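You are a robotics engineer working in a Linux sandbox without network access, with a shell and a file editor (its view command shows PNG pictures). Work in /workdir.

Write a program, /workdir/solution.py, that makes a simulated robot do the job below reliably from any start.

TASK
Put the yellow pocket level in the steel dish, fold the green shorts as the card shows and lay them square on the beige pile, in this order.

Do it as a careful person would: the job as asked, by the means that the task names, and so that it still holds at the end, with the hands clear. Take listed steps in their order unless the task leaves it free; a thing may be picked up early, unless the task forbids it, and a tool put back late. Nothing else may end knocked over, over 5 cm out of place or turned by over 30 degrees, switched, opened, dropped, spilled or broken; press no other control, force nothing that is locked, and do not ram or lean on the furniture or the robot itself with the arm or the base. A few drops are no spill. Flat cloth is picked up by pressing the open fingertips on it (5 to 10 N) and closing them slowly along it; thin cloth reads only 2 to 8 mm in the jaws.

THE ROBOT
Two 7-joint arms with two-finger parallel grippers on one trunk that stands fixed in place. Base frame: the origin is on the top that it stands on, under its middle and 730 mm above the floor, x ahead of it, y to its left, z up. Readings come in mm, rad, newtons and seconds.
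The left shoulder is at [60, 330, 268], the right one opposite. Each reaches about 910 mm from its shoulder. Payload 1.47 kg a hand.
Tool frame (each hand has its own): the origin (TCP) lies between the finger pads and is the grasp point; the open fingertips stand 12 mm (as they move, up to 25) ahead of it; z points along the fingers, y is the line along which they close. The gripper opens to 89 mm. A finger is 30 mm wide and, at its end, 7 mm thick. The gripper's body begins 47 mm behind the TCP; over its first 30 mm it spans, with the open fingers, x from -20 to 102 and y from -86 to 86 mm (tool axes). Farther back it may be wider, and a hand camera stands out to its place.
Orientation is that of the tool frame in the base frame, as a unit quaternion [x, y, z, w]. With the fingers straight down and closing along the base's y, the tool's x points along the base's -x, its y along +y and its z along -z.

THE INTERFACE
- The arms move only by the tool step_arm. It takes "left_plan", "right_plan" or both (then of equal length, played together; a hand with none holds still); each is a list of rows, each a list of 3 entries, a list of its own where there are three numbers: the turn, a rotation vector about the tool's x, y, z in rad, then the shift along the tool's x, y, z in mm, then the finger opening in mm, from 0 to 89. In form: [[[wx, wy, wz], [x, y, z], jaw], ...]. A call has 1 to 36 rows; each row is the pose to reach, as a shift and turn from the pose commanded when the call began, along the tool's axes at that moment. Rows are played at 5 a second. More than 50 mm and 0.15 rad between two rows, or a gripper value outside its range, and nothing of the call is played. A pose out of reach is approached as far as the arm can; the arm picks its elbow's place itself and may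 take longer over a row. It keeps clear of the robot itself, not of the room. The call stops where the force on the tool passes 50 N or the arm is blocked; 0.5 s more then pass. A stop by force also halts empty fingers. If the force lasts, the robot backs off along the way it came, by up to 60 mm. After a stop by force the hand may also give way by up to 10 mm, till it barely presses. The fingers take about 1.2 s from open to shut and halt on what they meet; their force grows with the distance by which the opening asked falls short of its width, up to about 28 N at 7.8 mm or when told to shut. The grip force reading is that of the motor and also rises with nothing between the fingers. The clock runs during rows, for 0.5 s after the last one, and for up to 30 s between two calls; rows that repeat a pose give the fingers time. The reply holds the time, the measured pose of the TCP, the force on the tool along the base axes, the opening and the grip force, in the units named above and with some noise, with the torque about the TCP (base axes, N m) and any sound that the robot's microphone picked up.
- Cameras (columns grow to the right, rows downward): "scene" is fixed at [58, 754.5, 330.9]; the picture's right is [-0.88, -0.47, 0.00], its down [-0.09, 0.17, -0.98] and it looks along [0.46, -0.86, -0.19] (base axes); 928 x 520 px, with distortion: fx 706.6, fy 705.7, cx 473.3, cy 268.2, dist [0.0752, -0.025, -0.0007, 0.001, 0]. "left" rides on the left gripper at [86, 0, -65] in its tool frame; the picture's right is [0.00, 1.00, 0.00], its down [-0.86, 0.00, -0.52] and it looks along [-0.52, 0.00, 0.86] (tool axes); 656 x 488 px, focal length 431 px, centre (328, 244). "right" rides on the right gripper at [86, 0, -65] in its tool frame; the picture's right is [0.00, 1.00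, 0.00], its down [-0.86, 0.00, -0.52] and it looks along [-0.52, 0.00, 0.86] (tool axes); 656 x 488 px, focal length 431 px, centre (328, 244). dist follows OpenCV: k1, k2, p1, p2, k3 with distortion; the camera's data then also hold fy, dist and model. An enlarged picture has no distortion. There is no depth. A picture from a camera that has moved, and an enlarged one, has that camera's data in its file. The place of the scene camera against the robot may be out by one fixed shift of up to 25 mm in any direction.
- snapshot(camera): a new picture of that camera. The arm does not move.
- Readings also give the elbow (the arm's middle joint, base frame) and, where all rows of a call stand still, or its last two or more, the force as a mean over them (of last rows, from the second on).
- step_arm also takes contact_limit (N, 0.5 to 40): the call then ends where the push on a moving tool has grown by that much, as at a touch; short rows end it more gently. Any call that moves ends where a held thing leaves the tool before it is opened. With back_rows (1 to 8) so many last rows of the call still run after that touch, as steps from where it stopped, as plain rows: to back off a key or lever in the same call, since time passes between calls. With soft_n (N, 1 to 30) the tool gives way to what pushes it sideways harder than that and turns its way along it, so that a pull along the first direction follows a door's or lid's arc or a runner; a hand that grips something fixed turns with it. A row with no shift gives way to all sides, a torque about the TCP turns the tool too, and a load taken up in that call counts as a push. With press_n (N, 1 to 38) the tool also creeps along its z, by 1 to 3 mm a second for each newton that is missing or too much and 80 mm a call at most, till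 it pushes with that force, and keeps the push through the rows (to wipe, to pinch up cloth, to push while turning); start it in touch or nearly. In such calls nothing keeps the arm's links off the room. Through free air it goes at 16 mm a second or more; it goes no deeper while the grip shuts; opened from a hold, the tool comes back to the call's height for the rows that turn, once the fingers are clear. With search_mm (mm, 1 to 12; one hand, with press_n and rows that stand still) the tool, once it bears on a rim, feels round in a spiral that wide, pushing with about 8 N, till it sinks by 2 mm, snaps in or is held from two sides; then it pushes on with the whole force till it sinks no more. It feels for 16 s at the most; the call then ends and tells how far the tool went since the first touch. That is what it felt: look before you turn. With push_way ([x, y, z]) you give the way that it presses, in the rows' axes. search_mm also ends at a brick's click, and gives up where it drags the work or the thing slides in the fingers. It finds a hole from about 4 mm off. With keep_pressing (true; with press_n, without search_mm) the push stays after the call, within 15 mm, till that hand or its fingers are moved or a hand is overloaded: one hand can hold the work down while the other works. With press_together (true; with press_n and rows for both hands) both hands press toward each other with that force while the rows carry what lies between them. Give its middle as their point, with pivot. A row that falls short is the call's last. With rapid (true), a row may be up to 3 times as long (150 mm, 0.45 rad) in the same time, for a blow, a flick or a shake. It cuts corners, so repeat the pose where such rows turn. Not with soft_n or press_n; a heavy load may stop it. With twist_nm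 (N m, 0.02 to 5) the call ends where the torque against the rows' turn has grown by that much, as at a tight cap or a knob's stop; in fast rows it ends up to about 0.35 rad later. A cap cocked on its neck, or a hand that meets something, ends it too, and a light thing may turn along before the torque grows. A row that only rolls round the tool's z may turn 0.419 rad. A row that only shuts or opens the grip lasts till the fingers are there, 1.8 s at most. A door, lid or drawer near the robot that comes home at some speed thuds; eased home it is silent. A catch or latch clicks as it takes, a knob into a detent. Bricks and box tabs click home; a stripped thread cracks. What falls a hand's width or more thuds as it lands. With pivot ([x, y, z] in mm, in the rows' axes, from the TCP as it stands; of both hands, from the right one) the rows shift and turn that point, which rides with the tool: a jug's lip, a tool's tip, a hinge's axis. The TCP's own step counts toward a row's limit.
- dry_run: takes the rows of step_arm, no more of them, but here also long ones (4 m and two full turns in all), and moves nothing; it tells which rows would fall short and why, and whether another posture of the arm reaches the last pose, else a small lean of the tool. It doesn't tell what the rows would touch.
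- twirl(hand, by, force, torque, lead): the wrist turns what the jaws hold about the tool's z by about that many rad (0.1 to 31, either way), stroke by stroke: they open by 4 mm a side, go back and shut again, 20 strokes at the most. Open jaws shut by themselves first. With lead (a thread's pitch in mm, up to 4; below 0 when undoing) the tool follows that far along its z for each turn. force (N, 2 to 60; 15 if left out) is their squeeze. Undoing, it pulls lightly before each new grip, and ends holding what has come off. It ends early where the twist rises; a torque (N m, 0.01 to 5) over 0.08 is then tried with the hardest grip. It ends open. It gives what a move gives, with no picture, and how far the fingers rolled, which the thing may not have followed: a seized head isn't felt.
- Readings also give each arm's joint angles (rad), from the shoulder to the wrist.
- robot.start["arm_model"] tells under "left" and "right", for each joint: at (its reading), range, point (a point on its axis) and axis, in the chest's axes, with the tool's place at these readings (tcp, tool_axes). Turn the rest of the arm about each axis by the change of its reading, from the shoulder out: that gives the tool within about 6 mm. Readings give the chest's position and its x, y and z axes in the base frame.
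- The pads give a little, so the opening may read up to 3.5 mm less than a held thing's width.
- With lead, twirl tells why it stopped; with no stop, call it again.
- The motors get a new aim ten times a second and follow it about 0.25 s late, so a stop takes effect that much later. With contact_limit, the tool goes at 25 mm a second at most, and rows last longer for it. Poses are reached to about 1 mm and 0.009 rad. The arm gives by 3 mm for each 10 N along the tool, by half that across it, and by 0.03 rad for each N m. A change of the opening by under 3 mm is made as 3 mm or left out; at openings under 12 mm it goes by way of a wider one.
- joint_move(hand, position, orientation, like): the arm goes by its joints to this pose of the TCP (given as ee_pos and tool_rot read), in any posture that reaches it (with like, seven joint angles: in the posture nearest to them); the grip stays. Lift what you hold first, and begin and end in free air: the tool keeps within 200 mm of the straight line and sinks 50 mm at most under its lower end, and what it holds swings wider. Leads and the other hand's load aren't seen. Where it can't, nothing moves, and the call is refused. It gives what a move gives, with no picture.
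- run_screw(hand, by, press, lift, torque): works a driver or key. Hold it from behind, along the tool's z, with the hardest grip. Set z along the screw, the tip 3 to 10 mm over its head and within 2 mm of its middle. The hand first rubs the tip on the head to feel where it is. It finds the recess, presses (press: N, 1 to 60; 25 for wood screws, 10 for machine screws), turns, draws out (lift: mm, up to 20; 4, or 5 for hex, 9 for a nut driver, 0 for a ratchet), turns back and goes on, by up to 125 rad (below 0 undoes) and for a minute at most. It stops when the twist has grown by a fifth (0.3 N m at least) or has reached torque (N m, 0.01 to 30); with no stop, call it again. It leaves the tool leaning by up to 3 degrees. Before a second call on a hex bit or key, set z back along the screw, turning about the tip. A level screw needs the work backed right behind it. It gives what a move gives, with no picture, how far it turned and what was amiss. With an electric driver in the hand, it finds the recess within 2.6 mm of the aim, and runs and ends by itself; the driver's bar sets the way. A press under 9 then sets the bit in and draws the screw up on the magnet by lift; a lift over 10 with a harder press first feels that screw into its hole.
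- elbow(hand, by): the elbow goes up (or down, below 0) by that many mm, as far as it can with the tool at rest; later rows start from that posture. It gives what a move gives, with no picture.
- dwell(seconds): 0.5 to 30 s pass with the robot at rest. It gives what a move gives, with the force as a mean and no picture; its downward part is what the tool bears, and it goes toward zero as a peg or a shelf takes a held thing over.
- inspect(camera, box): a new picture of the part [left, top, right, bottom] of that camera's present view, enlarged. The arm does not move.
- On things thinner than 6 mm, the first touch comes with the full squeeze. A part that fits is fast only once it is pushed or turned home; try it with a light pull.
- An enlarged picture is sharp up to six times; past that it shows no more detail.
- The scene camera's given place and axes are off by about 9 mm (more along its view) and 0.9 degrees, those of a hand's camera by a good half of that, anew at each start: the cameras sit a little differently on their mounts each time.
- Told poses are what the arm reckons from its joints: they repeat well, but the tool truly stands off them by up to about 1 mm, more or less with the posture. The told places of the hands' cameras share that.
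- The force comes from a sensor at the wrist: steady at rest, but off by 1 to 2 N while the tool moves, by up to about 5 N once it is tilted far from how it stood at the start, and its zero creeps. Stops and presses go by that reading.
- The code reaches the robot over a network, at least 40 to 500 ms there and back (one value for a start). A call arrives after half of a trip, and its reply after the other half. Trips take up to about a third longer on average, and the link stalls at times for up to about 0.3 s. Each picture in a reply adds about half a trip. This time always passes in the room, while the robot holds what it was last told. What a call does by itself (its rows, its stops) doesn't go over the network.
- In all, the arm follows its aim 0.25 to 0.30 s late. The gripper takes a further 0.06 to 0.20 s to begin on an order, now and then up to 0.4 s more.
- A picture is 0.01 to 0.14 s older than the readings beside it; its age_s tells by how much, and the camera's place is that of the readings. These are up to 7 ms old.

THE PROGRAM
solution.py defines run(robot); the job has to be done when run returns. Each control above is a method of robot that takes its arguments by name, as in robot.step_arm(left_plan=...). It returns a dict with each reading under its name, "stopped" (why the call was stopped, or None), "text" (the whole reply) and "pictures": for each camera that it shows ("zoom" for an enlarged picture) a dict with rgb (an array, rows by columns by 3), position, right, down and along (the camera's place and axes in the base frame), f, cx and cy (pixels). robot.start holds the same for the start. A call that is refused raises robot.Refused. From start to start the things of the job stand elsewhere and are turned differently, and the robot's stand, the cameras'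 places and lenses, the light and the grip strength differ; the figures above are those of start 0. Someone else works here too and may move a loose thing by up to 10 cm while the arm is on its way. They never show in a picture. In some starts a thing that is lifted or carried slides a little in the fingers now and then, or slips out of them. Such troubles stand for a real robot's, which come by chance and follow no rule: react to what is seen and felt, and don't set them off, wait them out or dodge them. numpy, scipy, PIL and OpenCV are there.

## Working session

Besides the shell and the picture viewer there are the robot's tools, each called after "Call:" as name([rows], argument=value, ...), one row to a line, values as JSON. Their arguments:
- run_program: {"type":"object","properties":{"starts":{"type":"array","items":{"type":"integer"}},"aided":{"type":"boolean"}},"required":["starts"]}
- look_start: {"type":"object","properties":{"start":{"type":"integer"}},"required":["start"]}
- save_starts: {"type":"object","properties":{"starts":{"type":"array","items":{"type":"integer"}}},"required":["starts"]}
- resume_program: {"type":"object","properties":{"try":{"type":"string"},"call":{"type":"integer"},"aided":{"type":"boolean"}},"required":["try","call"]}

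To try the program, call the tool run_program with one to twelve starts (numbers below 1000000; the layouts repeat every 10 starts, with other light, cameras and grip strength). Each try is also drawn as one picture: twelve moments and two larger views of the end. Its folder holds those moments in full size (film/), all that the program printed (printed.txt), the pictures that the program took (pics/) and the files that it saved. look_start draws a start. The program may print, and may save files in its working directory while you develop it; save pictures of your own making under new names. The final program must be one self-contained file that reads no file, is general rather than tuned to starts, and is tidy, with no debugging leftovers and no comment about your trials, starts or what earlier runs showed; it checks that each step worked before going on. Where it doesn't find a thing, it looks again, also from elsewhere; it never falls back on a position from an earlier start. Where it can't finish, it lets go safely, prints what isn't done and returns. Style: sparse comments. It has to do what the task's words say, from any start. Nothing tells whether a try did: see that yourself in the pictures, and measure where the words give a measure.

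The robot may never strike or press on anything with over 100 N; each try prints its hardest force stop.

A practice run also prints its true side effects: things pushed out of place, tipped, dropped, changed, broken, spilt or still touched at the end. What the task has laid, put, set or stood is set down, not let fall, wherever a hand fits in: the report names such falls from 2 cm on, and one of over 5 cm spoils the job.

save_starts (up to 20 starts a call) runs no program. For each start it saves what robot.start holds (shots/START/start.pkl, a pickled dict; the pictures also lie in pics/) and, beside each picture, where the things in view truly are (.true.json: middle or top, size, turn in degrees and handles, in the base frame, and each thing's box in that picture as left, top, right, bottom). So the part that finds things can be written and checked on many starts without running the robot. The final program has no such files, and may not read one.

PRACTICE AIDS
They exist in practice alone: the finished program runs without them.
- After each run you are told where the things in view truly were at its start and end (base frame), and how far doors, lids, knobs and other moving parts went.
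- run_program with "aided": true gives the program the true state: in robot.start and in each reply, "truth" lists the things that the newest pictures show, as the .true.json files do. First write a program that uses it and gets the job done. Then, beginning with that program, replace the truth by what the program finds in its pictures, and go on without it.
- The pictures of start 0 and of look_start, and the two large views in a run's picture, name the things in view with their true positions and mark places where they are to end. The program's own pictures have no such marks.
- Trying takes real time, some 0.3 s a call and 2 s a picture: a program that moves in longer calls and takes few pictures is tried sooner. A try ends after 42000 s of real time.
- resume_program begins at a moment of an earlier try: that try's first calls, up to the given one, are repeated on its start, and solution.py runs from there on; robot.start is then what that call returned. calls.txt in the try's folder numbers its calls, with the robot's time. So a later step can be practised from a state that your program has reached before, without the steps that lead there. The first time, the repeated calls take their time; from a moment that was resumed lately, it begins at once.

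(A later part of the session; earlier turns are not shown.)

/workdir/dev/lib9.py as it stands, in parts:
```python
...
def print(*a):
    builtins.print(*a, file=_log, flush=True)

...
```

```bash
cd /workdir && sed -n 860,1200p solution.py
```

```text
        keep = np.argsort(sum(self.effort(origins, yaws, station) for station in (lay.then, lay.stations[1], lay.stations[-1])))[:5000]
        origins, yaws = origins[keep], yaws[keep]
        return (Frame(origins[i], yaws[i]) for i in ranked(origins, yaws, self.cost(lay, origins, yaws) + (yaws / 40) ** 2))

    def tracks(self, lay):
        """Ways from where the last fold can be laid down to the top of the pile, the best first.

        Each is two lists of frames: both hands draw the shorts through the first, the left hand alone through the second.
        Some pull is wanted, as it draws the outer hem corner out.
        """
        rng, count = np.random.default_rng(0), 25000
        askew, pushed = rng.normal(0, 1.5, count), rng.uniform(3, 28, count) * (rng.random(count) < 0.4)
        lengths = 260 * rng.random((2, count)) ** 1.5 * (rng.random((2, count)) < 0.6)
        pulls = self.pile.yaw + rng.uniform(60, 170, (2, count))
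        alone = trailing(np.tile(self.pile.out(FOLD_GRIP), (count, 1)), self.pile.yaw + askew, pulls[1], lengths[1])
        free = trailing(*alone[0], pulls[0], lengths[0])
        leads = np.linspace(LAY_LAG - pushed, np.where(pushed > 0, PUSH_LAG, LAY_LAG), len(free))
        together = [(grips, yaws + lead) for (grips, yaws), lead in zip(free + free[-1:], [*leads, LAY_LAG + 1.3 * (pushed > 0)])]
        together, alone = ([(grips - turned(FOLD_GRIP, yaws), yaws) for grips, yaws in part] for part in (together, alone))
        cost = sum(self.effort(*together[0], station, True) for station in lay.stations)
        cost += sum(self.effort(*state, lay.stations[-1], True) for state in together[2:]) / 2
        cost += np.max([self.hindrance(placed(*state, filled(lay.cloth)), False) for state in (*together[:2], *alone[:2])], axis=0)
        cost += sum(over(np.abs(pull - part[0][1] - DRAG_WAY), 35, 8) for pull, part in zip(pulls, (together, alone)))
        cost += (askew / 1.5) ** 2 + (pushed / 12) ** 2 + 1.5 * (pushed > 0) + (lengths[0] + 1.5 * lengths[1]) / 60 + (lengths[1] > 0)
        cost += over(-lengths.sum(0), -90, 40)
        for i in ranked(*together[0], cost):
            yield [[Frame(origins[i], yaws[i]) for origins, yaws in part] for part in (together, alone)]


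# The job

Grip = namedtuple("Grip", "point heading jaw")
SURVEY = (("right", (300, -330)), ("left", (330, 80)), ("left", (300, 560)))
SEARCH = (("right", (200, -200)), ("right", (260, -580)), ("left", (430, 330)), ("left", (200, 680)), ("right", (440, -120)))


def fingertips(jaw):
    """How far the fingertips stand ahead of the TCP."""
    return 25 - 13 * (jaw / OPEN) ** 2


def heap_middle(view):
    heap = shorts_in(view, 30)
    return None if heap is None else middle(heap)


def level_middle(view):
    level = find_level(view)
    return level and level.origin


class Job:
    def __init__(self, robot):
        self.arms = Arms(robot)
        self.site = self.level = self.shorts_at = self.view = self.pile_before = None
        self.missed, self.tried, self.waist_lays = [], [], 0
        self.drag = np.zeros(3)  # how the last fold shifted and turned the pile
        self.doubled = None  # while the legs lie on each other, the way to the waistband's loose end

    def travel(self, goal):
        """Parks the idle hand and takes the others to their goals."""
        idle = {hand: parking(hand) for hand in HANDS if hand not in goal and not self.arms.holds(hand)}
        self.arms.travel({**idle, **goal})

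    def look_down(self, xy, hand=None, height=660, heading=0):
        hand = hand or ("left" if xy[1] > -110 else "right")
        self.travel({hand: (*aimed(at(xy, height), heading), OPEN)})
        self.view = self.arms.look(hand)
        return self.view

    def calibrate(self, hand, xy, locate):
        """Finds how a camera sits on its mount, from one thing seen with the hand turned two ways."""
        views = [self.look_down(xy, hand, 580, heading) for heading in (-SIDE[hand] * 90, 0)]
        places = [locate(view) for view in views]
        if all(place is not None for place in places):
            shift = np.linalg.solve((views[0].R[:2, :2] - views[1].R[:2, :2]).T, places[1] - places[0])
            if norm(shift) < 18:
                self.arms.camera_shift[hand] += shift

    def survey(self):
        views, card, dish, pile = [], None, None, None
        for hand, xy in SURVEY + SEARCH:
            view = self.look_down(xy, hand)
            views.append(view)
            self.level = self.level or find_level(view)
            pile = pile or find_pile(view)
            dish = dish or find_dish(view, xy, 330)
            if self.shorts_at is None:
                self.shorts_at = heap_middle(view)
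            if len(views) >= len(SURVEY):
                card = card or find_card(views[1:])
            if card and dish and pile and self.level and self.shorts_at is not None:
                break
        if not (card and dish and pile):
            raise Trouble("the card, the dish and the pile were not all found")
        self.site = Site(self.arms.chain, card, dish, pile)
        if self.shorts_at is not None:
            self.calibrate("left", np.clip(self.shorts_at, [310, 0], [380, 200]), heap_middle)
        if self.level:
            self.calibrate("right", np.clip(self.level.origin, [290, -450], [400, -150]), level_middle)

    # The level

    def seek(self, find, near, height):
        """Looks for a thing where it was last seen, then all over the table."""
        spots = [(None, np.maximum(near.origin, [260, -900]), height)] if near else []
        for hand, xy, z in spots + [(hand, xy, 660) for hand, xy in SURVEY[:2] + SEARCH]:
            found = find(self.look_down(xy, hand, z), xy)
            if found:
                return found
        return None

    def level_is_in(self):
        dish = self.seek(lambda view, xy: find_dish(view, xy, 260), self.site.dish, 470)
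        if not dish:
            raise Trouble("the dish is not to be seen")
        self.site.dish = dish
        self.level = find_level(self.view) or self.seek(lambda view, xy: find_level(view), self.level, 470)
        if not self.level:
            raise Trouble("the level is not to be seen")
        ends = self.level.out([[32, 0], [-32, 0]])
        return (dish.beyond(ends, DISH) < -2).all()

    def level_grip(self, heading):
        """The grip nearest the level's middle with both fingers on its side of the dish's rim, and the height for it."""
        level, dish = self.level, self.site.dish
        heading = min((level.yaw, level.yaw + 180), key=lambda h: abs(wrap(h - heading)))
        outside = np.sign(dish.beyond(level.origin, DISH))
        best = 6.0, Grip(level.origin, heading, 44), 47.0
        for shift in (0, 12, -12, 24, -24):
            for jaw in (48, 32):
                pads = [(shift + x, side * (jaw / 2 + y)) for x in (-15, 0, 15) for y in (0, 7) for side in (1, -1)]
                room = min((outside * dish.beyond(level.out(pads), DISH)).min(), 14) + 0.1 * (jaw - abs(shift))
                if room > best[0]:
                    best = room, Grip(level.out([shift, 0]), heading, jaw), 29.0
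        return best[1:]

    def level_way(self, hand, grip, z):
        """The goals that lift the level, carry it over the dish and set it down."""
        dish, shift = self.site.dish, (grip.point - self.level.origin) @ way(grip.heading)
        headings = sorted(dish.yaw + np.array([0, 180, 90, -90]),
                          key=lambda h: abs(self.arms.chain[hand].spin(dish.origin, h)) + 400 * abs(way(h) @ dish.axes[1]))
        held = self.arms.chain[hand].leaning(at(grip.point, z), tool(grip.heading))
        for heading in headings:
            spot, R = dish.origin + shift * way(heading), turn("z", heading - grip.heading) @ held
            goals = [{hand: (at(grip.point, z + 51), held)}, {hand: (at(spot, z + 51), R)}, {hand: (at(spot, z + 3),)}]
            if self.arms.reaches({hand: (at(grip.point, z), tool(grip.heading))}, *goals):
                return goals
        raise Trouble("the hand can't take the level to the dish")

    def over_level(self):
        """Brings a hand over the level from where it can take it to the dish."""
        chains, level = self.arms.chain, self.level
        for hand in sorted(HANDS, key=lambda h: max(norm(f.origin - chains[h].shoulder[:2]) for f in (level, self.site.dish))):
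            for heading in sorted((level.yaw, level.yaw + 180), key=lambda h: abs(chains[hand].spin(level.origin, h))):
                grip, z = self.level_grip(heading)
                with suppress(Trouble):
                    self.hover({hand: grip._replace(jaw=OPEN)}, 130)
                    self.level_way(hand, grip, z)
                    return hand, heading
        raise Trouble("no hand reaches the level")

    def move_level(self, slack):
        """Takes the level to the dish, or back again if it comes to rest on the rim."""
        arms = self.arms
        for _ in range(4):
            hand, heading = self.over_level()
            seen, before = find_level(arms.look(hand)), self.level
            if not seen:
                return
            self.level = seen
            if norm(seen.origin - before.origin) < 20:
                break
        grip, z = self.level_grip(heading)
        lift, across, down = self.level_way(hand, grip, z)
        if not arms.go({hand: (at(grip.point, 64), tool(grip.heading), grip.jaw)}, hold=1):
            return
        arms.lower(hand, z, 6)
        if arms.pos(hand)[2] < z + 8:
            arms.go({hand: (None, None, 0)}, hold=1)
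        if 12 < arms.gap(hand) < 38 and arms.holds(hand):
            arms.go(lift, across, step=30, hold=1)
            if arms.gap(hand) > 12:
                arms.lower(hand, down[hand][0][2], 4)
            if arms.gap(hand) > 12 and arms.pos(hand)[2] > z + 13 + slack:
                arms.go(across, lift, step=30, hold=1)
                arms.lower(hand, z, 4)
            self.level = Frame(arms.pos(hand), 0)
        arms.go({hand: (None, None, max(arms.gap(hand), 18) + 14)}, {hand: (arms.pos(hand) + [0, 0, 60],)})

    def put_level(self):
        for slack in (0, 0, 5, 10, 10, 10):
            if self.level_is_in():
                return
            self.move_level(slack)
        if not self.level_is_in():
            raise Trouble("the level won't go into the dish")

    # Handling cloth

    def hover(self, grips, height=170):
        if any(off_wall(grip.point[0], grip.heading) < 10 for grip in grips.values()):
            raise Trouble("a grip is too near the wall")
        self.travel({hand: (at(grip.point, height), tool(grip.heading), grip.jaw) for hand, grip in grips.items()})
        if not self.arms.ready_for({hand: (at(grip.point, self.site.floor(grip.point) + 28),) for hand, grip in grips.items()}):
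            raise Trouble("the hands can't get down to their grips")

    def hover_any(self, choices, height=170):
        """Goes to the first of several sets of grips that the hands can get to."""
        for grips in choices:
            with suppress(Trouble):
                self.hover(grips, height)
                return grips
        raise Trouble("the hands can't get to their grips")

    def ground(self, hand, grip):
        """The height of the point between the fingertips when the lower one touches down."""
        floor = self.site.floor(grip.point)
        R = self.arms.chain[hand].leaning(at(grip.point, floor + fingertips(grip.jaw)), tool(grip.heading))
        return floor + np.abs(R[2, :2]) @ [15, grip.jaw / 2 + 7]

    def touch(self, grips, press, thick=0):
        """Sets the fingertips down on cloth."""
        arms = self.arms
        low = {hand: (at(g.point, self.ground(hand, g) + fingertips(g.jaw) + 11 + thick), tool(g.heading), g.jaw) for hand, g in grips.items()}
        arms.go({hand: (p + [0, 0, 48], R, jaw) for hand, (p, R, jaw) in low.items()}, low)
        for _ in range(3):
            arms.play({hand: [(*arms.told[hand], arms.jaw[hand])] * 3 for hand in grips}, press_n=press)
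            if all(arms.force(hand)[2] > 0.6 * press for hand in grips):
                break

    def shutting(self, hand):
        """Rows that close the fingers slowly."""
        (p, R), jaws = self.arms.told[hand], [*np.linspace(self.arms.jaw[hand], 14, 8)[1:], 0, 0, 0]
        return [(p + 0.6 * (k % 2 == 0) * R[:, 0], R, jaw) for k, jaw in enumerate(jaws)]

    def pinch(self, grips, press=8, thick=0):
        arms = self.arms
        for _ in range(2):
            self.touch(grips, press, thick)
            rows = {hand: self.shutting(hand) for hand in grips}
            arms.play(rows, press_n=press)
            grips = {hand: grip for hand, grip in grips.items() if not arms.holds(hand)}
            if not grips:
                return
            arms.go({hand: (arms.pos(hand) + [0, 0, 45],) for hand in grips})
            grips = {hand: grip._replace(jaw=min(grip.jaw + 14, OPEN)) for hand, grip in grips.items()}
            press += 2
        raise Trouble("the fingers caught no cloth")

    def tips_at(self, hand, grip, z):
        """The goal that puts the fingertips at a height over a spot."""
        R = self.arms.chain[hand].leaning(at(grip.point, z + fingertips(grip.jaw)), tool(grip.heading))
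        return {hand: (at(grip.point, z) - fingertips(grip.jaw) * R[:, 2], R, grip.jaw)}

    def nip(self, hand, grip):
        """Catches the top layer alone, by closing the fingers a little lower each time."""
        arms, ground = self.arms, self.ground(hand, grip)
        for height in (17, 13, 9, 5, 2):
            arms.go(*(self.tips_at(hand, grip, ground + z) for z in (50, height + 12, height + 4, height)), hold=1)
            arms.play({hand: self.shutting(hand)})
            if arms.holds(hand) and arms.gap(hand) > 2.5:
                return True
            arms.go({hand: (None, None, grip.jaw)})
        return False

    def handiest(self, grip):
        """A grip for either hand and either way round, the easiest first."""
        choices = []
        for hand in HANDS:
            chain = self.arms.chain[hand]
            for spin in (chain.spin(grip.point, grip.heading + flip) for flip in (0, 180)):
                heading = chain.bearing(grip.point) + spin
                choices.append((self.site.strain(hand, grip.point, heading) + abs(spin) / 200, {hand: grip._replace(heading=heading)}))
        return [grips for _, grips in sorted(choices, key=lambda choice: choice[0])]

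    def stroke(self, grip, shift, press):
        """Slides cloth along under the fingertips."""
        arms = self.arms
        (hand, grip), = self.hover_any(self.handiest(grip), 120).items()
        self.touch({hand: grip}, press)
        arms.go({hand: (arms.pos(hand) + at(shift, 0), tool(grip.heading))}, step=12, hold=1, press_n=press)
        arms.go({hand: (arms.pos(hand) + [0, 0, 45],)})

    def goals(self, frame, stations):
        arms = self.arms

        def pose(x, y, z, heading):
            xy = frame.out([x, y])
            return at(xy, max(z, self.site.floor(xy) + 34)), tool(frame.yaw + heading)

        goals = [{hand: pose(*entry) for hand, entry in station.items()} for station in stations]
        if any(arms.pos(hand)[2] < 100 < goal[0][2] for hand, goal in goals[0].items()):
            goals.insert(0, {hand: (at(arms.pos(hand), max(arms.pos(hand)[2], 115)),) for hand in goals[0]})
        return goals

    def room_for(self, lay):
        """The best frame in which the arms can carry out a lay."""
        tried = []
        for frame in self.site.places(lay):
            if self.arms.reaches(*self.goals(frame, lay.stations)):
                return frame
            tried.append(frame)
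        return tried[0]

    def carry(self, frame, stations, step=44):
        arms, goals = self.arms, self.goals(frame, stations)
        reached = arms.go(*goals, step=step, hold=1)
        if not all(arms.holds(hand) for hand in stations[0]):
            raise Trouble("the cloth slipped out of the fingers")
        if not reached and any(norm(arms.pos(hand) - goal[0]) > 40 for hand, goal in goals[-1].items()):
            raise Trouble("the hands were held up")

    def spacing(self):
        return norm(self.arms.pos("left") - self.arms.pos("right"))

    def hang_and_lay(self, make_lay, span, most, step):
        """Lifts the cloth with both hands, draws them apart till it is taut, and lays it down."""
        frame = self.room_for(make_lay(most))
        self.carry(frame, make_lay(span).stations[:1])
        self.arms.take_stock(HANDS)
        while span < most:
            tension = (self.arms.force("right") - self.arms.force("left")) @ unit(self.arms.pos("left") - self.arms.pos("right")) / 2
            if tension > 1.1:
                break
            span = min(span + step, most)
            self.carry(frame, make_lay(span).stations[:1])
        self.carry(frame, make_lay(span).stations[1:2], 36)
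        self.carry(frame, make_lay(span).stations[2:], 40)
        return frame

    def release(self, hands, back=60):
        arms = self.arms
        arms.go({hand: (None, None, 44) for hand in hands}, {hand: (arms.pos(hand) - back * arms.told[hand][1][:, 2],) for hand in hands}, step=30)

    def let_go(self):
        """Sets down whatever the hands hold, over free table, and lifts them."""
        arms = self.arms
        holding = [hand for hand in HANDS if arms.holds(hand)]
        if holding and self.site and any(arms.pos(hand)[2] > 120 for hand in holding):
            with suppress(Trouble):
```

```bash
cd /workdir && sed -n 1200,1500p solution.py; cat src/z_dev.py; cat src/variants.py; ls runs | tail -30
```

```text
            with suppress(Trouble):
                self.travel({})
                self.carry(self.room_for(loose_lay(holding)), loose_lay(holding).stations, 30)
        if holding:
            self.release(holding)
        arms.go({hand: (at(arms.pos(hand), max(arms.pos(hand)[2], SAFE)), None, OPEN) for hand in HANDS})

    def outline_below(self, xy, hand, height):
        outline = shorts_in(self.look_down(xy, hand, height))
        if outline is None:
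            raise Trouble("the shorts are not where they should be")
        return outline

    def whole_outline(self, xy, z=6, height=680):
        """Looks at the shorts till all of them are in view."""
        for spot in (xy, *(xy for _, xy in SURVEY + SEARCH)):
            for _ in range(3):
                outline = shorts_in(self.look_down(np.clip(spot, [170, -600], [420, 700]), None, height), z)
                if outline is None:
                    break
                self.shorts_at = spot = middle(outline)
                if self.view.shows(outline, z).mean() > 0.97:
                    break
            if outline is not None:
                return outline
        raise Trouble("the shorts are not to be seen")

    # Spreading

    def corner_grips(self, hand, corner):
        """Grips on a corner, the handiest first."""
        point, ahead, behind = corner
        if abs(ahead @ behind) < 0.6:
            grips = [Grip(point + 22 * edge + 18 * side * perp(edge), angle(edge), 54) for edge, side in ((ahead, 1), (behind, -1))]
        else:
            inward = unit(perp(ahead) - perp(behind) + ahead + behind)
            grips = [Grip(point + 27 * inward, angle(inward) + flip, 46) for flip in (0, 180)]
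        return sorted(grips, key=lambda grip: abs(self.arms.chain[hand].spin(grip.point, grip.heading)))

    def closer_look(self, hand, corner):
        view = self.arms.look(hand)
        patches = [patch for patch in view.outlines(view.green(), self.site.floor(corner.point) + 5) if area(patch) > 2000]
        patches.sort(key=lambda patch: norm(patch - corner.point).min())
        seen = patches and (corner_near(patches[0], corner.point) or corner_near(patches[0], corner.point, 70))
        if not seen and any(norm(corner.point - point) < 15 for point in self.missed):
            return corner
        if not seen:
            self.missed.append(corner.point)
            raise Trouble("the corner is no longer there")
        return seen

    def take_corner(self, hand, corner, top_only=False):
        heading = self.hover_any({hand: grip} for grip in self.corner_grips(hand, corner))[hand].heading
        grip = min(self.corner_grips(hand, self.closer_look(hand, corner)), key=lambda grip: abs(wrap(grip.heading - heading)))
        on_pile = self.site.off_pile(grip.point) < 0
        if (top_only or on_pile) and self.nip(hand, grip):
            return
        if on_pile:
            raise Trouble("the fingers caught no cloth")
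        self.pinch({hand: grip})

    def outline_on_pile(self):
        outline = self.whole_outline(self.site.pile.out(middle(FOLDED)), PILE_TOP + 12, 560)
        return next(iter(self.view.outlines(self.view.clear_green(), PILE_TOP + 12)), outline)

    def take_off_pile(self):
        """Lifts the shorts by the waistband's top layer alone, so that the folds fall open."""
        pile = self.site.pile
        x, y = pile.into(outermost(self.outline_on_pile(), pile.yaw - 20).point)
        spots = [pile.out([min(x - 14, 256) - back, y + 24]) for back in range(0, 81, 20)]
        for spot in [spot for spot in spots if self.site.clear(spot)][:2] or spots[-1:]:
            grip = Grip(spot, pile.yaw + 90, 40)
            self.hover({"left": grip}, 140)
            if self.nip("left", grip):
                self.arms.go({"left": (at(spot, 250),)}, {"left": (at(spot - [60, 40] @ pile.axes, 560),)}, step=40)
                return
        raise Trouble("the shorts won't come off the pile")

    def take_up(self, outline):
        """Takes the shorts by a corner, and tells with which hand."""
        site = self.site
        if site.off_pile(middle(outline)) < 0:
            self.take_off_pile()
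            return "left"
        corners = [outermost(outline, (self.doubled or 0) + direction) for direction in (0, 40, -40, -90, 90, 180)]
        corner = min([*self.waist_of(outline), *corners], key=lambda c: (
            not site.clear(c.point), sum(norm(c.point - point) < 20 for point in self.tried) // 2, site.off_pile(c.point) < 0))
        self.tried.append(corner.point)
        hand = "right" if site.strain("right", corner.point) < max(site.strain("left", corner.point), 12) else "left"
        self.take_corner(hand, corner, self.doubled is not None)
        return hand

    def untangle(self, hand):
        """Hanging by one corner brings out the next: from the waist to one hem, then to the other, and back to the waist."""
        self.doubled, self.tried, self.waist_lays = None, [], 0
        for _ in range(3):
            other, side = OTHER[hand], SIDE[hand]
            self.travel({})
            frame = self.room_for(trail_lay(hand))
            self.carry(frame, trail_lay(hand).stations)
            outline = self.outline_below(frame.out([0, -side * 70]), other, 480)
            self.take_corner(other, outermost(outline, frame.yaw - side * 90))
            frame = self.hang_and_lay(lambda span: diagonal_lay(hand, span), min(self.spacing(), 480), 480, 40)
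            self.release([hand])
            outline = self.outline_below(frame.out([-190, side * 40]), hand, 620)
            if find_waist(outline, frame.yaw + 180):
                self.release([other])
                return middle(outline)
            corner = outermost(outline, frame.yaw + 180 - side * 30)
            x, y = frame.into(corner.point)
            if area(outline) < 95000 and self.site.clear(corner.point):
                # So small a patch means that both legs have come along together.
                self.release([other])
                self.take_corner(hand, corner, True)
            elif x < -160 and side * y > -40 and self.site.clear(corner.point):
                self.take_corner(hand, corner)
                frame = self.hang_and_lay(hem_lay, min(self.spacing(), 480), 480, 40)
                self.release(HANDS)
                return frame.out([230, 0])
            else:
                hand = other
        raise Trouble("no hem corner came free")

    def waist_grips(self, corners):
        """Grips on the two ends of the waistband, with each camera toward the other hand."""
        chord, grips = unit(corners[1].point - corners[0].point), []
        for corner, edge, side in ((corners[0], corners[0].ahead, 1), (corners[1], corners[1].behind, -1)):
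            edge = edge if side * edge @ chord > 0.75 else side * chord
            grips.append(Grip(corner.point + 22 * edge + 22 * side * perp(edge), angle(edge), 56))
        return grips

    def lay_by_waist(self, corners):
        hands = HANDS if corners[0].point[1] > corners[1].point[1] else HANDS[::-1]
        self.hover(dict(zip(hands, self.waist_grips(corners))))
        corners = [self.closer_look(hand, corner) for hand, corner in zip(hands, corners)]
        self.pinch(dict(zip(hands, self.waist_grips(corners))))
        frame = self.hang_and_lay(waist_lay, min(self.spacing(), 310) - 10, 335, 12)
        self.release(HANDS)
        return frame

    def waist_of(self, outline):
        """The two corners of the waistband, or none if it doesn't lie open."""
        if self.doubled is not None or self.site.off_pile(middle(outline)) < 0:
            return ()
        return next(filter(None, (find_waist(outline, direction, stretch) for stretch in (12, 24) for direction in (0, -35, 35, 180))), ())

    def spread(self):
        """Returns a frame on the waistband of the flat shorts, and their inner hem corners in it."""
        holding = next(filter(self.arms.holds, HANDS), None)
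        outline = self.whole_outline(self.untangle(holding) if holding else self.shorts_at)
        while self.arms.last["time_s"] < 1.25 * PATIENCE:
            waist = self.waist_of(outline)
            if not waist or self.waist_lays == 2 or not all(self.site.clear(grip.point) for grip in self.waist_grips(waist)):
                outline = self.whole_outline(self.untangle(self.take_up(outline)))
                continue
            self.waist_lays += 1
            frame = self.lay_by_waist(waist)
            outline = self.whole_outline(frame.out([-235, 0]))
            waist = find_waist(outline, frame.yaw)
            if waist:
                body = Frame((waist[0].point + waist[1].point) / 2, angle(waist[1].point - waist[0].point) - 90)
                hems = inner_hems(self.view, body)
                widths = np.abs([span_at(body.into(outline), x) for x in (-200, -330)])
                if hems is not None and area(outline) > 169000 and widths.min() > 178:
                    return body, hems
        raise Trouble("the shorts won't lie flat")

    # Folding

    def leg_on_leg(self, body, hems):
        """Lifts the shorts by their centre line, so that the legs hang together, and lays them down so."""
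        for _ in range(2):
            (x_left, y_left), (x_right, y_right) = hems
            if y_left - y_right < 40 and abs(x_left - x_right) < 14:
                break
            side = 1 if x_left > x_right else -1
            if abs(x_left - x_right) < 14:
                side = min((side, -side), key=lambda s: self.site.strain("left", body.out(hems[::s][1] + [24, 0])) // 3)
            short, long = hems[::side]
            start, end = body.out(short + [32, side * 32]), body.out(long + [32, side * 48])
            self.stroke(Grip(start, body.yaw, 20), end - start, 5)
            self.hover({"left": Grip(body.out(long + [30, 0]), body.yaw, OPEN)}, 210)
            hems = inner_hems(self.arms.look("left"), body, long[1] + side * 8)
            if hems is None:
                raise Trouble("the hems have got out of shape")
        hem = body.out([hems[:, 0].max() + 24, hems[:, 1].mean()])
        grips = {"left": Grip(hem, body.yaw, np.clip(hems[0, 1] - hems[1, 1] + 56, 70, OPEN)),
                 "right": Grip(body.out([-29, 0]), body.yaw + 180, 50)}
        self.hover(grips, 120)
        self.pinch(grips)
        frame = self.hang_and_lay(centre_lay, self.spacing() + 10, 450, 14)
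        self.release(HANDS)
        self.doubled = frame.yaw - 30
        return frame

    def take_fold(self, frame, drawn):
        """Pinches the shorts at both ends of the second fold, and tells where the right hand is from the left one.

        The fold's slant sets the width of the folded pair, which also grows as it is drawn along.
        """
        outline = self.whole_outline(frame.out([-10, -110]), 8, 620)
        edge = folded_edge(outline, frame.yaw)
        local = edge.into(outline)
        length, width, (hem, inseam) = -local[:, 0].min(), -span_at(local, -275)[0], span_at(local, -400)
        if not (445 < length < 505 and 250 < width < 295 and 100000 < area(outline) < 126000
                and span_at(local, -30)[0] > -218 and span_at(local, -150)[0] > -266 and -50 < inseam < 15):
            raise Trouble("the legs don't lie on each other")
        slant = np.clip(13 + 0.65 * (np.ptp(FOLDED_BOX[:, 1]) + hem - np.interp(drawn, [20, 140], [4, 35])), 3, 26)
        left = np.array([-252 + 0.5 * (slant - 13), -26.0])
        right = left - [slant, max(width - 76, 174)]
        grips = {hand: Grip(edge.out(point), edge.yaw + 90, 76) for hand, point in zip(HANDS, (left, right))}
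        self.hover(grips, 120)
        self.pinch(grips, 9, 6)
        return right - left

    def halve(self, frame):
        """Lets the shorts hang from the second fold, lays them down with the waist on top and draws them square on the pile."""
        arms, site = self.arms, self.site
        self.pile_before = find_pile(self.look_down(site.pile.out(middle(FOLDED)), "left", 560 + PILE_TOP)) or site.pile
        # A pile that has been dragged along once will most likely be so again.
        site.pile = self.pile_before.moved(0.7 * self.drag)
        tracks = list(site.tracks(half_lay([-15, -190])))
        lay = half_lay(self.take_fold(frame, norm(tracks[0][0][0].out(middle(FOLDED)) - site.pile.out(middle(FOLDED)))))
        arms.go({hand: (at(arms.pos(hand), lay.stations[0][hand][2]),) for hand in HANDS}, step=40, hold=1)
        arms.take_stock(HANDS)
        held = lay.stations[-1]

        def feasible(track):
            return arms.reaches(*self.goals(track[0][0], lay.stations), *(self.goals(frame, [held])[0] for frame in track[0][-2:]))

        together, alone = next(filter(feasible, tracks), tracks[0])
        self.carry(together[0], lay.stations[:2], 32)
        self.carry(together[0], lay.stations[2:], 36)
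        self.draw(together, held)
        arms.go({"right": (at(arms.pos("right"), site.floor(arms.pos("right")[:2]) + HOLD),)})
        arrived = norm(alone[0].origin - alone[-1].origin) < 3
        self.release(HANDS if arrived else ["right"], back=40)
        arms.go({"right": (arms.pos("right") + [120, -170, 50],)})
        if not arrived:
            self.draw(alone, {"left": held["left"]})
            self.release(["left"])

    def draw(self, frames, station):
        self.arms.go(*(self.goals(frame, [station])[0] for frame in frames[1:]), step=20, hold=1)
        if not all(self.arms.holds(hand) for hand in station):
            raise Trouble("the cloth slipped out of the fingers")

    def check_fold(self, slack):
        outline = self.outline_on_pile()
        pile = self.site.pile = pile_under(self.view, self.site.pile)
        self.drag = np.r_[self.pile_before.into(pile.origin), wrap(pile.yaw - self.pile_before.yaw)]
        if untidiness(outline, pile) > slack:
            raise Trouble("the shorts don't lie neatly on the pile")
        return pile.into(outline)

    def pat_down(self, local):
        """Presses the corners of the folded shorts flat."""
        pile = self.site.pile
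        waist, hem = (local[np.argmax(local @ way(direction))] for direction in (-20, -72))
        spots = (waist + [-16, 16], 6), (hem + [-20, 18], 4), ([16, -232], 11), ([30, -38], 11), ([238, -32], 8), (waist + [-30, 40], 6)
        self.hover({"left": Grip(pile.out(spots[0][0]), pile.yaw, 36)}, 140)
        for spot, height in spots:
            over_it, near_it, on_it = (self.tips_at("left", Grip(pile.out(spot), pile.yaw, 36), PILE_TOP + z) for z in (62, 25, height))
            self.arms.go(over_it, near_it, on_it, hold=2)
            self.arms.go(over_it)

    def fold(self):
        """Folds till the result is neat, asking a little less of each further fold."""
        arms, slack, held_on = self.arms, -2, False
        for _ in range(20):
            try:
                self.halve(self.leg_on_leg(*self.spread()))
                slack += 2
                self.pat_down(self.check_fold(slack + 8))
                self.check_fold(slack)
                return
            except (Trouble, arms.robot.Refused) as why:
                print("Setback with the shorts:", why)
                # Shorts that still hang from one hand are untangled from there, but not twice running.
                held_on = not held_on and [arms.pos(hand)[2] > 120 for hand in HANDS if arms.holds(hand)] == [True]
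                if not held_on:
                    self.let_go()
            if arms.last["time_s"] > PATIENCE:
                break
        raise Trouble("the shorts are not folded neatly on the pile")


def run(robot):
    job = Job(robot)
    try:
        job.survey()
        job.put_level()
        job.fold()
        job.put_level()
    except (Trouble, robot.Refused) as why:
        print("Not done:", why)
    job.let_go()


# ---- development overlay
import time, builtins, traceback
np.set_printoptions(precision=1, suppress=True, linewidth=220)
GHOST = False
LIMIT = 12300
FORCE = False
V = {}
T0 = time.time()
_log = open("log.txt", "w")
STATE = {"n": 0, "ghost": None, "truth": None, "slid": False}

def log(*a):
    builtins.print(*a, file=_log, flush=True)

def fs(f):
    return "None" if f is None else "(%.0f,%.0f,%.1f)" % (*f.origin, f.yaw)

def note(job, tag):
    A = job.arms
    if time.time() - T0 > 15800 and not STATE.get("cut") and tag != "pat":
        STATE["cut"] = True; log("HARD CUT"); raise Enough()
    log("  ", tag, "t=%.1f real=%.0f" % (A.last["time_s"], time.time() - T0), *["| %s %s g%.1f F%s" % (h[0], A.measured(h)[0].round().astype(int).tolist(), A.gap(h), A.force(h).round(1).tolist()) for h in HANDS if A.jaw[h] < 88 or tag == "touch" and A.pos(h)[2] < 100])

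def tr(job, *names):
    for t in STATE["truth"] or []:
        if any(n in t["name"] for n in names):
            log("      T", t["name"][:12], *["%s=%s" % (k, str(t[k]).replace(".0", "").replace(" ", "")) for k in ("centre", "top", "yaw", "own_corners", "top_z", "lies_open") if k in t])

class Spy:
    def __init__(self, robot): self._r = robot
    def __getattr__(self, k): return getattr(self._r, k)
    def snapshot(self, **kw):
        r = self._r.snapshot(**kw)
        STATE["truth"] = r.get("truth")
        return r

def keep(job, tag, outline, *marks, z=6):
    STATE["n"] += 1
    v = job.view
    c = v.on_level(np.array([v.c]), z)[0]
    half, mm = (260, 0.8) if tag == "F" else (360, 1.1)
    s = np.arange(half, -half, -mm)
    U, W = np.meshgrid(s, s, indexing="ij")
    px = v.pixel(np.dstack([c[0] + U, c[1] + W, np.full_like(U, z)])).astype(np.float32)
    im = cv2.remap(v.rgb, px[..., 0], px[..., 1], cv2.INTER_LINEAR)[:, :, ::-1].copy()
    for m, col in zip(marks, ((255, 80, 0), (0, 0, 255))):
        cv2.polylines(im, [((half - (m - c))[:, ::-1] / mm).round().astype(np.int32)], True, col, 1)
    cv2.imwrite("k%02d%s.png" % (STATE["n"], tag), im)
    log("== k%02d%s t=%.1f real=%.0f area %.0f" % (STATE["n"], tag, job.arms.last["time_s"], time.time() - T0, area(outline)))
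    tr(job, "green", "beige")
    if time.time() - T0 > LIMIT and tag in "AHBC" or FORCE and STATE.get("F") and tag == "H":
        raise Enough()
    if tag == "F": STATE["F"] = True

class Enough(BaseException):
    pass

def again(job):
    log("PASSED")
    if FORCE: raise Trouble("once more")

def troubled(job):
    if GHOST and STATE.get("tried"): raise Enough()
    STATE["tried"] = True

def glance(job):
    if not GHOST:
        STATE["truth"] = job.arms.robot.snapshot(camera="scene").get("truth"); tr(job, "green")

def pressing(press):
    return {} if GHOST else {"press_n": press}

def ghost_floor(arms, hand):
    return 125 if GHOST and STATE.get("cloth") else -99

def ghost(job, kind, frame, side=1):
    if not GHOST: return
    P = {"T": [(0, -side * 130), (90, side * 30), (90, side * 300), (-90, side * 300), (-90, side * 30)],
         "B": [(20, side * 260), (-150, side * 240), (-320, side * 158), (-230, -side * 30), (-100, -side * 60), (-100, -side * 240), (20, -side * 260)],
         "H": [(445, 175), (220, 235), (0, 180), (0, -180), (220, -235), (445, -175)],
         "C": [(25, 178), (-200, 240), (-410, 245), (-435, 35), (-230, 0), (-435, -35), (-410, -245), (-200, -240), (25, -178)],
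         "D": [(-240, 20), (-250, -250), (0, -232), (250, -160), (250, 20)], "F": FOLDED}[kind]
    P = resampled(frame.out(np.array(P, float)))
    STATE["ghost"] = P if area(P) > 0 else P[::-1]

def ghost_outline(job, outline):
    STATE["cloth"] = True
    return STATE["ghost"] if GHOST and STATE["ghost"] is not None else outline

def ghost_hems(hems, after=False):
    return np.array([[-455., 8 if after else 35], [-450, -8 if after else -35]]) if GHOST else hems

def setup(robot):
    V.update(variant(robot))
    log("variant", V)
    if GHOST:
        Arms.holds = lambda self, hand: self.jaw[hand] == 0
    inner = Job.fold
    def fold(self):
        try: return inner(self)
        except (Trouble, robot.Refused) as e: log("END", e); raise
        except Enough: log("END enough"); raise Trouble("enough")
        except Exception: log(traceback.format_exc()); raise
    Job.fold = fold

VARIANT = {(68.0, -730.5, 302.3, 487.4, -77.7, 235.4): {'rin': 34}, (385.5, -68.8, 360.8, 341.6, 191.3, 361.1): {'rin': 34}, (411.0, -211.9, 318.0, 382.4, 84.0, 291.6): {'rin': 34}, (410.9, -213.0, 291.2, 412.9, 208.4, 318.3): {'rin': 34}, (358.0, -158.3, 326.9, 342.6, 190.0, 341.0): {'rin': 34}, (361.3, -151.0, 321.2, 402.7, 228.0, 281.6): {'rin': 34}, (432.6, -243.0, 310.6, 443.5, 131.1, 272.0): {'rin': 34}, (406.4, -221.7, 259.5, 439.2, 146.7, 259.0): {'rin': 34}, (435.6, -157.2, 279.5, 363.5, 145.6, 310.7): {'rin': 50}, (435.9, -376.8, 290.7, 389.5, 46.8, 282.2): {'rin': 50}, (427.9, -243.3, 273.2, 374.9, 114.6, 349.6): {'rin': 50}, (433.3, -164.0, 265.2, 375.2, 111.7, 306.2): {'rin': 50}}
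def variant(robot):
    p = np.r_[robot.start['right_ee_pos'], robot.start['left_ee_pos']]
    k = min(VARIANT, key=lambda k: np.linalg.norm(p - k))
    return VARIANT[k] if np.linalg.norm(p - k) < 3 else {}
044_start247
044_start248
044_start249
044_start254
044_start258
045_start260
045_start261
045_start262
045_start263
045_start264
045_start265
045_start266
045_start267
045_start268
045_start269
045_start271
045_start278
046_start278
047_start280
047_start281
047_start282
047_start283
047_start284
047_start285
047_start286
047_start287
047_start288
047_start289
047_start290
047_start298
```

```bash
cd /workdir/runs/047_start282 && ls . film pics | head -80 && sed -n 1,60p calls.txt | cut -c1-260 && sed -n 1,30p log.txt | cut -c1-240 && cat printed.txt | head -20
```

```text
.:
calls.txt
film
film.png
k01A.png
k02T.png
k03B.png
k04H.png
k05C.png
k06D.png
k07F.png
k08F.png
log.txt
pics
printed.txt
solution.py

film:
00_0s.png
01_28s.png
02_44s.png
03_67s.png
04_93s.png
05_122s.png
06_143s.png
07_181s.png
08_223s.png
09_265s.png
10_313s.png
11_365s.png

pics:
000_left.json
000_left.png
000_right.json
000_right.png
000_scene.json
000_scene.png
005_right.json
005_right.png
009_left.json
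009_left.png
011_left.json
011_left.png
014_left.json
014_left.png
016_left.json
016_left.png
020_right.json
020_right.png
023_right.json
023_right.png
025_right.json
025_right.png
027_right.json
027_right.png
034_right.json
034_right.png
048_right.json
048_right.png
053_right.json
053_right.png
067_right.json
067_right.png
068_right.json
068_right.png
071_right.json
071_right.png
074_left.json
074_left.png
081_right.json
081_right.png
090_left.json
090_left.png
095_left.json
095_left.png
102_scene.json
102_scene.png
109_right.json
109_right.png
1 3.2 s joint_move
2 6.8 s joint_move
3 8.0 s step_arm
4 8.2 s snapshot
5 10.2 s joint_move
6 12.9 s joint_move
7 13.2 s snapshot
8 17.1 s joint_move
9 17.4 s snapshot
10 20.5 s joint_move
11 20.7 s snapshot
12 24.4 s joint_move
13 24.7 s snapshot
14 27.5 s joint_move
15 29.7 s joint_move
16 29.9 s snapshot
17 33.7 s joint_move
18 34.0 s snapshot
19 35.9 s joint_move
20 36.1 s snapshot
21 38.6 s joint_move
22 38.8 s snapshot
23 42.1 s joint_move
24 43.7 s step_arm
25 43.9 s dry_run
26 44.1 s dry_run
27 44.4 s snapshot
28 44.8 s dry_run
29 46.2 s step_arm
30 48.3 s step_arm
31 50.3 s step_arm
32 53.4 s step_arm
33 55.5 s step_arm
34 56.7 s step_arm
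35 58.1 s step_arm
36 59.4 s step_arm
37 61.1 s joint_move
38 61.3 s snapshot
39 63.5 s joint_move
40 64.9 s step_arm
41 65.2 s dry_run
42 65.5 s dry_run
43 65.7 s snapshot
44 66.1 s dry_run
45 67.4 s step_arm
46 69.6 s step_arm
47 71.6 s step_arm
48 73.8 s step_arm
49 76.6 s step_arm
50 77.7 s step_arm
51 79.3 s step_arm
52 80.9 s step_arm
53 82.6 s joint_move
54 82.8 s snapshot
55 83.5 s snapshot
56 85.7 s joint_move
57 85.9 s snapshot
58 87.7 s joint_move
59 90.3 s joint_move
60 90.6 s snapshot
variant {}
   q ('r', [1, -44, -1, 98, 0, 111, 1])
   dish score 0.133
   q ('l', [65, -28, 2, 96, -28, 98, 60])
   pile miss 26.6
   q ('l', [-78, -32, 1, 98, 32, 104, -65])
   pile miss 1.3
survey (625,410,-3.5) (272,-308,25.0) (244,682,-14.2) (341,-114,85.9) [337.1  67.5]
   q ('l', [20, -32, -1, 112, 29, 88, -68])
   q ('l', [63, -33, 2, 114, -27, 86, 64])
calibrate left [2.1 4. ] [array([350.5, 136.9]), array([352.4, 143.1])] [array([336.4,  68. , 580.3]), array([336.6,  68.4, 580.2])]
   q ('r', [0, -33, 1, 111, 32, 99, -84])
   q ('r', [54, -46, 2, 122, -24, 85, 53])
calibrate right [10.8 -8.4] [array([ 335.4, -131. ]), array([ 337.8, -111.8])] [array([ 341.9, -149.4,  579.9]), array([ 341.7, -149.3,  579.2])]
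   q ('r', [14, -60, 0, 137, -4, 102, 12])
   dish score 0.105
   q ('r', [57, -46, 2, 140, -26, 71, 63])
level (347,-124,86.1) dish (270,-318,35.0) [157.1  97.4]
   q ('r', [35, -14, 1, 149, 0, 44, -51])
   level gripped t=50.3 real=144 | r [351, -120, 30] g17.9 F[-0.1, 0.3, 0.4]
   !! stopped in row 1 (right hand): the force on the tool changed by as much as was asked; the commanded pose now lies on the row's line, as far along as the tool got
   !! stopped in row 1 (right hand): the force on the tool changed by as much as was asked; the commanded pose now lies on the row's line, as far along as the tool got
   level carried t=56.7 real=166 | r [272, -318, 56] g0.0 F[-0.3, 0.4, -0.3]
   q ('r', [7, -60, 0, 136, -2, 102, 6])
   dish score 0.074
level (268,-325,32.3) dish (210,-414,45.0) [70.5  8. ]
   q ('r', [2, -53, -1, 174, -1, 59, -30])
   level gripped t=71.6 real=208 | r [274, -325, 29] g17.9 F[0.3, 0.3, -0.1]
   !! stopped in row 1 (right hand): the force on the tool changed by as much as was asked; the commanded pose now lies on the row's line, as far along as the tool got
   !! stopped in row 1 (right hand): the force on the tool changed by as much as was asked; the commanded pose now lies on the row's line, as far along as the tool got
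```

```bash
cd /workdir && grep -n "#dev" src/f_job.py | cut -c1-200 | head -60; cat tmp/mf.py | head -60; ls tmp | head -100
```

```text
50:            log("calibrate", hand, shift, places, [v.pos for v in views])  #dev
68:        log("survey", *map(fs, (card, dish, pile, self.level)), self.shorts_at)  #dev
97:        log("level", fs(self.level), "dish", fs(dish), dish.beyond(ends, DISH)); tr(self, "level", "dish")  #dev
157:        note(self, "level gripped")  #dev
166:        note(self, "level carried")  #dev
205:        if GHOST: return  #dev
208:            note(self, "touch")  #dev
222:            if GHOST: arms.play(rows); return  #dev
224:            note(self, "pinched")  #dev
244:            note(self, "nipped %d" % height)  #dev
266:        note(self, "stroked")  #dev
293:        note(self, "carried")  #dev
313:        glance(self)  #dev
336:        outline = ghost_outline(self, outline)  #dev
346:                outline = ghost_outline(self, outline)  #dev
370:        if GHOST: return corner  #dev
379:        log("   corner", hand, corner.point, "->", seen.point, "%.0f" % np.degrees(np.arccos(seen.ahead @ seen.behind)))  #dev
394:        if GHOST: return outline  #dev
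407:                glance(self)  #dev
433:            ghost(self, "T", frame, side)  #dev
435:            keep(self, "T", outline)  #dev
439:            ghost(self, "B", frame, side)  #dev
441:            keep(self, "B", outline)  #dev
455:                ghost(self, "H", frame)  #dev
476:        ghost(self, "C", frame)  #dev
489:        keep(self, "H" if holding else "A", outline)  #dev
494:                keep(self, "H", outline)  #dev
499:            keep(self, "C", outline)  #dev
504:                hems = ghost_hems(hems)  #dev
506:                log("spread", fs(body), "area %.0f" % area(outline), "widths", widths.ravel(), "hems", None if hems is None else hems.ravel())  #dev
527:            hems = ghost_hems(hems, True); log("   hems", None if hems is None else hems.ravel())  #dev
538:        ghost(self, "D", frame)  #dev
550:        keep(self, "D", outline); log("leg on leg", fs(edge), "length %.0f width %.0f area %.0f" % (length, width, area(outline)), np.array([span_at(local, x) for x in (-30, -150, -275, -400)]).ra
557:        log("   slant %.0f drawn %.0f" % (slant, drawn), left, right)  #dev
579:        log("track", *map(fs, (*together, alone[0], site.pile)))  #dev
582:        if norm(together[0].origin - alone[0].origin) > 6:  #dev
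583:            glance(self)  #dev
590:            glance(self)  #dev
593:        ghost(self, "F", site.pile)  #dev
597:        note(self, "drawn")  #dev
605:        keep(self, "F", outline, pile.out(FOLDED), z=PILE_TOP + 12); log("   drag", self.drag)  #dev
619:            note(self, "pat")  #dev
631:                again(self)  #dev
635:                log("TROUBLE", why); troubled(self)  #dev
646:    setup(robot); robot = Spy(robot)  #dev
import sys,builtins,dis,types
src=open('/workdir/dev/mock.py').read()
src=src.replace("os.system('cd /workdir; cp solution.py tmp/keep_solution.py; python3 build.py ghost; cp solution.py tmp/ghost_solution.py; cp tmp/keep_solution.py solution.py')","").replace('/workdir/tmp/ghost_solution.py','/workdir/solution.py').replace("shots/{n}/","shots/181/")
src=src.split("robot=Robot(); S.FORCE")[0]
exec(src)
def names(code):
    for i in dis.get_instructions(code):
        if i.opname=='LOAD_GLOBAL': yield i.argval
    for c in code.co_consts:
        if isinstance(c,types.CodeType): yield from names(c)
used=set(names(compile(open('/workdir/solution.py').read(),'s','exec')))
print('undefined',[n for n in used if not hasattr(S,n) and not hasattr(builtins,n)])
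print('unused',[n for n in vars(S) if n not in used and not n.startswith('__')])
order=[p for p in pics if '000_' not in p[0]]
def snapshot(s,camera):
    f,j=order.pop(0) if len(order)>1 else order[0]; c=dict(j); c['rgb']=cv2.imread(f[:-5]+'.png')[:,:,::-1]; c['position']=np.array(c['position'])
    if camera not in f[-11:]: print('other camera',f)
    return {'pictures':{camera:c}}
Robot.snapshot=snapshot
step=Robot.step_arm
def step_arm(s,**kw):
    r=step(s,**kw)
    for h in S.HANDS:
        if kw.get(h+'_plan'): r[h+'_finger_gap']=kw[h+'_plan'][-1][2] or (18 if s.calls<14 else 5)
        r[h+'_force']=[0,0,kw.get('press_n',0)]
    return r
Robot.step_arm=step_arm
robot=Robot(); S.run(robot); print('done',robot.calls,robot.r['time_s'],'pictures left',len(order))
B.png
C.png
a.png
b.pkl
b.png
b.py
b.txt
b0.png
b1.png
b2.png
c.png
card.py
cardmove.py
cl.py
cs.py
cv.py
d.png
dc.py
e1.py
e27.py
e28.py
e30.py
e31.py
e32.py
e37.py
e38.py
e39.py
e40.py
e42.py
e43.py
e44.py
e45.py
e46.py
ed.py
f.png
fcases.pkl
fin.py
fm.py
g.py
ghost_solution.py
hm.py
ik.py
ik2.py
ik3.py
keep_solution.py
log.txt
m0.png
m1.png
m208.png
m213.png
mf.py
o.py
p.py
pd.py
plan.py
plan2.py
plan3.py
plan4.py
pu.py
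pu2.py
pu3.py
pu4.py
q.py
r.py
rm.py
s1.py
s2.py
s3.py
seq.py
sites.pkl
t1.py
t10.py
t11.py
t12.py
t13.py
t2.py
t3.py
t4.py
t5.py
t6.py
t7.py
t8.py
t9.py
v27.py
v32.py
w.pkl
w.py
w2.py
w3.py
```

```bash
cd /workdir/runs/047_start282 && python3 - <<'E'
import cv2,numpy as np,glob
fs=sorted(glob.glob('pics/0[2-7]*_right.png'))
print(fs)
ims=[]
for f in fs:
    im=cv2.imread(f); im=cv2.resize(im,(492,366)); cv2.putText(im,f[5:8],(8,24),0,0.8,(0,0,255),2); ims.append(im)
ims=ims[2:]
while len(ims)%3: ims.append(np.zeros_like(ims[0]))
cv2.imwrite('/workdir/tmp/a.png',np.vstack([np.hstack(ims[i:i+3]) for i in range(0,len(ims),3)]))
E
sed -n 30,40p log.txt | cut -c1-240; cat printed.txt; sed -n 100,175p /workdir/src/f_job.py; sed -n 640,665p /workdir/src/f_job.py
```

```text
['pics/020_right.png', 'pics/023_right.png', 'pics/025_right.png', 'pics/027_right.png', 'pics/034_right.png', 'pics/048_right.png', 'pics/053_right.png', 'pics/067_right.png', 'pics/068_right.png', 'pics/071_right.png']
   !! stopped in row 1 (right hand): the force on the tool changed by as much as was asked; the commanded pose now lies on the row's line, as far along as the tool got
   level carried t=77.7 real=236 | r [211, -415, 37] g17.9 F[-0.3, 0.8, -0.6]
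   q ('r', [-50, -60, 0, 138, 16, 101, -44])
   dish score 0.117
   q ('r', [-50, -60, 0, 138, 16, 101, -44])
   q ('r', [0, -44, 0, 98, 0, 111, 0])
level (204,-414,43.2) dish (210,-416,45.0) [-36.2 -29.8]
   q ('l', [65, -23, 2, 88, -28, 101, 59])
== k01A t=90.3 real=276 area 57719
   q ('r', [45, 28, 3, 89, -2, 63, -61])
   corner right [491.3  93.4] -> [497.2 105.1] 116
    def level_grip(self, heading):
        """The grip nearest the level's middle with both fingers on its side of the dish's rim, and the height for it."""
        level, dish = self.level, self.site.dish
        heading = min((level.yaw, level.yaw + 180), key=lambda h: abs(wrap(h - heading)))
        outside = np.sign(dish.beyond(level.origin, DISH))
        best = 6.0, Grip(level.origin, heading, 44), 47.0
        for shift in (0, 12, -12, 24, -24):
            for jaw in (48, 32):
                pads = [(shift + x, side * (jaw / 2 + y)) for x in (-15, 0, 15) for y in (0, 7) for side in (1, -1)]
                room = min((outside * dish.beyond(level.out(pads), DISH)).min(), 14) + 0.1 * (jaw - abs(shift))
                if room > best[0]:
                    best = room, Grip(level.out([shift, 0]), heading, jaw), 29.0
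        return best[1:]

    def level_way(self, hand, grip, z):
        """The goals that lift the level, carry it over the dish and set it down."""
        dish, shift = self.site.dish, (grip.point - self.level.origin) @ way(grip.heading)
        headings = sorted(dish.yaw + np.array([0, 180, 90, -90]),
                          key=lambda h: abs(self.arms.chain[hand].spin(dish.origin, h)) + 400 * abs(way(h) @ dish.axes[1]))
        held = self.arms.chain[hand].leaning(at(grip.point, z), tool(grip.heading))
        for heading in headings:
            spot, R = dish.origin + shift * way(heading), turn("z", heading - grip.heading) @ held
            goals = [{hand: (at(grip.point, z + 51), held)}, {hand: (at(spot, z + 51), R)}, {hand: (at(spot, z + 3),)}]
            if self.arms.reaches({hand: (at(grip.point, z), tool(grip.heading))}, *goals):
                return goals
        raise Trouble("the hand can't take the level to the dish")

    def over_level(self):
        """Brings a hand over the level from where it can take it to the dish."""
        chains, level = self.arms.chain, self.level
        for hand in sorted(HANDS, key=lambda h: max(norm(f.origin - chains[h].shoulder[:2]) for f in (level, self.site.dish))):
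            for heading in sorted((level.yaw, level.yaw + 180), key=lambda h: abs(chains[hand].spin(level.origin, h))):
                grip, z = self.level_grip(heading)
                with suppress(Trouble):
                    self.hover({hand: grip._replace(jaw=OPEN)}, 130)
                    self.level_way(hand, grip, z)
                    return hand, heading
        raise Trouble("no hand reaches the level")

    def move_level(self, slack):
        """Takes the level to the dish, or back again if it comes to rest on the rim."""
        arms = self.arms
        for _ in range(4):
            hand, heading = self.over_level()
            seen, before = find_level(arms.look(hand)), self.level
            if not seen:
                return
            self.level = seen
            if norm(seen.origin - before.origin) < 20:
                break
        grip, z = self.level_grip(heading)
        lift, across, down = self.level_way(hand, grip, z)
        if not arms.go({hand: (at(grip.point, 64), tool(grip.heading), grip.jaw)}, hold=1):
            return
        arms.lower(hand, z, 6)
        if arms.pos(hand)[2] < z + 8:
            arms.go({hand: (None, None, 0)}, hold=1)
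        note(self, "level gripped")  #dev
        if 12 < arms.gap(hand) < 38 and arms.holds(hand):
            arms.go(lift, across, step=30, hold=1)
            if arms.gap(hand) > 12:
                arms.lower(hand, down[hand][0][2], 4)
            if arms.gap(hand) > 12 and arms.pos(hand)[2] > z + 13 + slack:
                arms.go(across, lift, step=30, hold=1)
                arms.lower(hand, z, 4)
            self.level = Frame(arms.pos(hand), 0)
        note(self, "level carried")  #dev
        arms.go({hand: (None, None, max(arms.gap(hand), 18) + 14)}, {hand: (arms.pos(hand) + [0, 0, 60],)})

    def put_level(self):
        for slack in (0, 0, 5, 10, 10, 10):
            if self.level_is_in():
                return
            self.move_level(slack)
        if not self.level_is_in():
            raise Trouble("the level won't go into the dish")
            if arms.last["time_s"] > PATIENCE:
                break
        raise Trouble("the shorts are not folded neatly on the pile")


def run(robot):
    setup(robot); robot = Spy(robot)  #dev
    job = Job(robot)
    try:
        job.survey()
        job.put_level()
        job.fold()
        job.put_level()
    except (Trouble, robot.Refused) as why:
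        print("Not done:", why)
    job.let_go()
```

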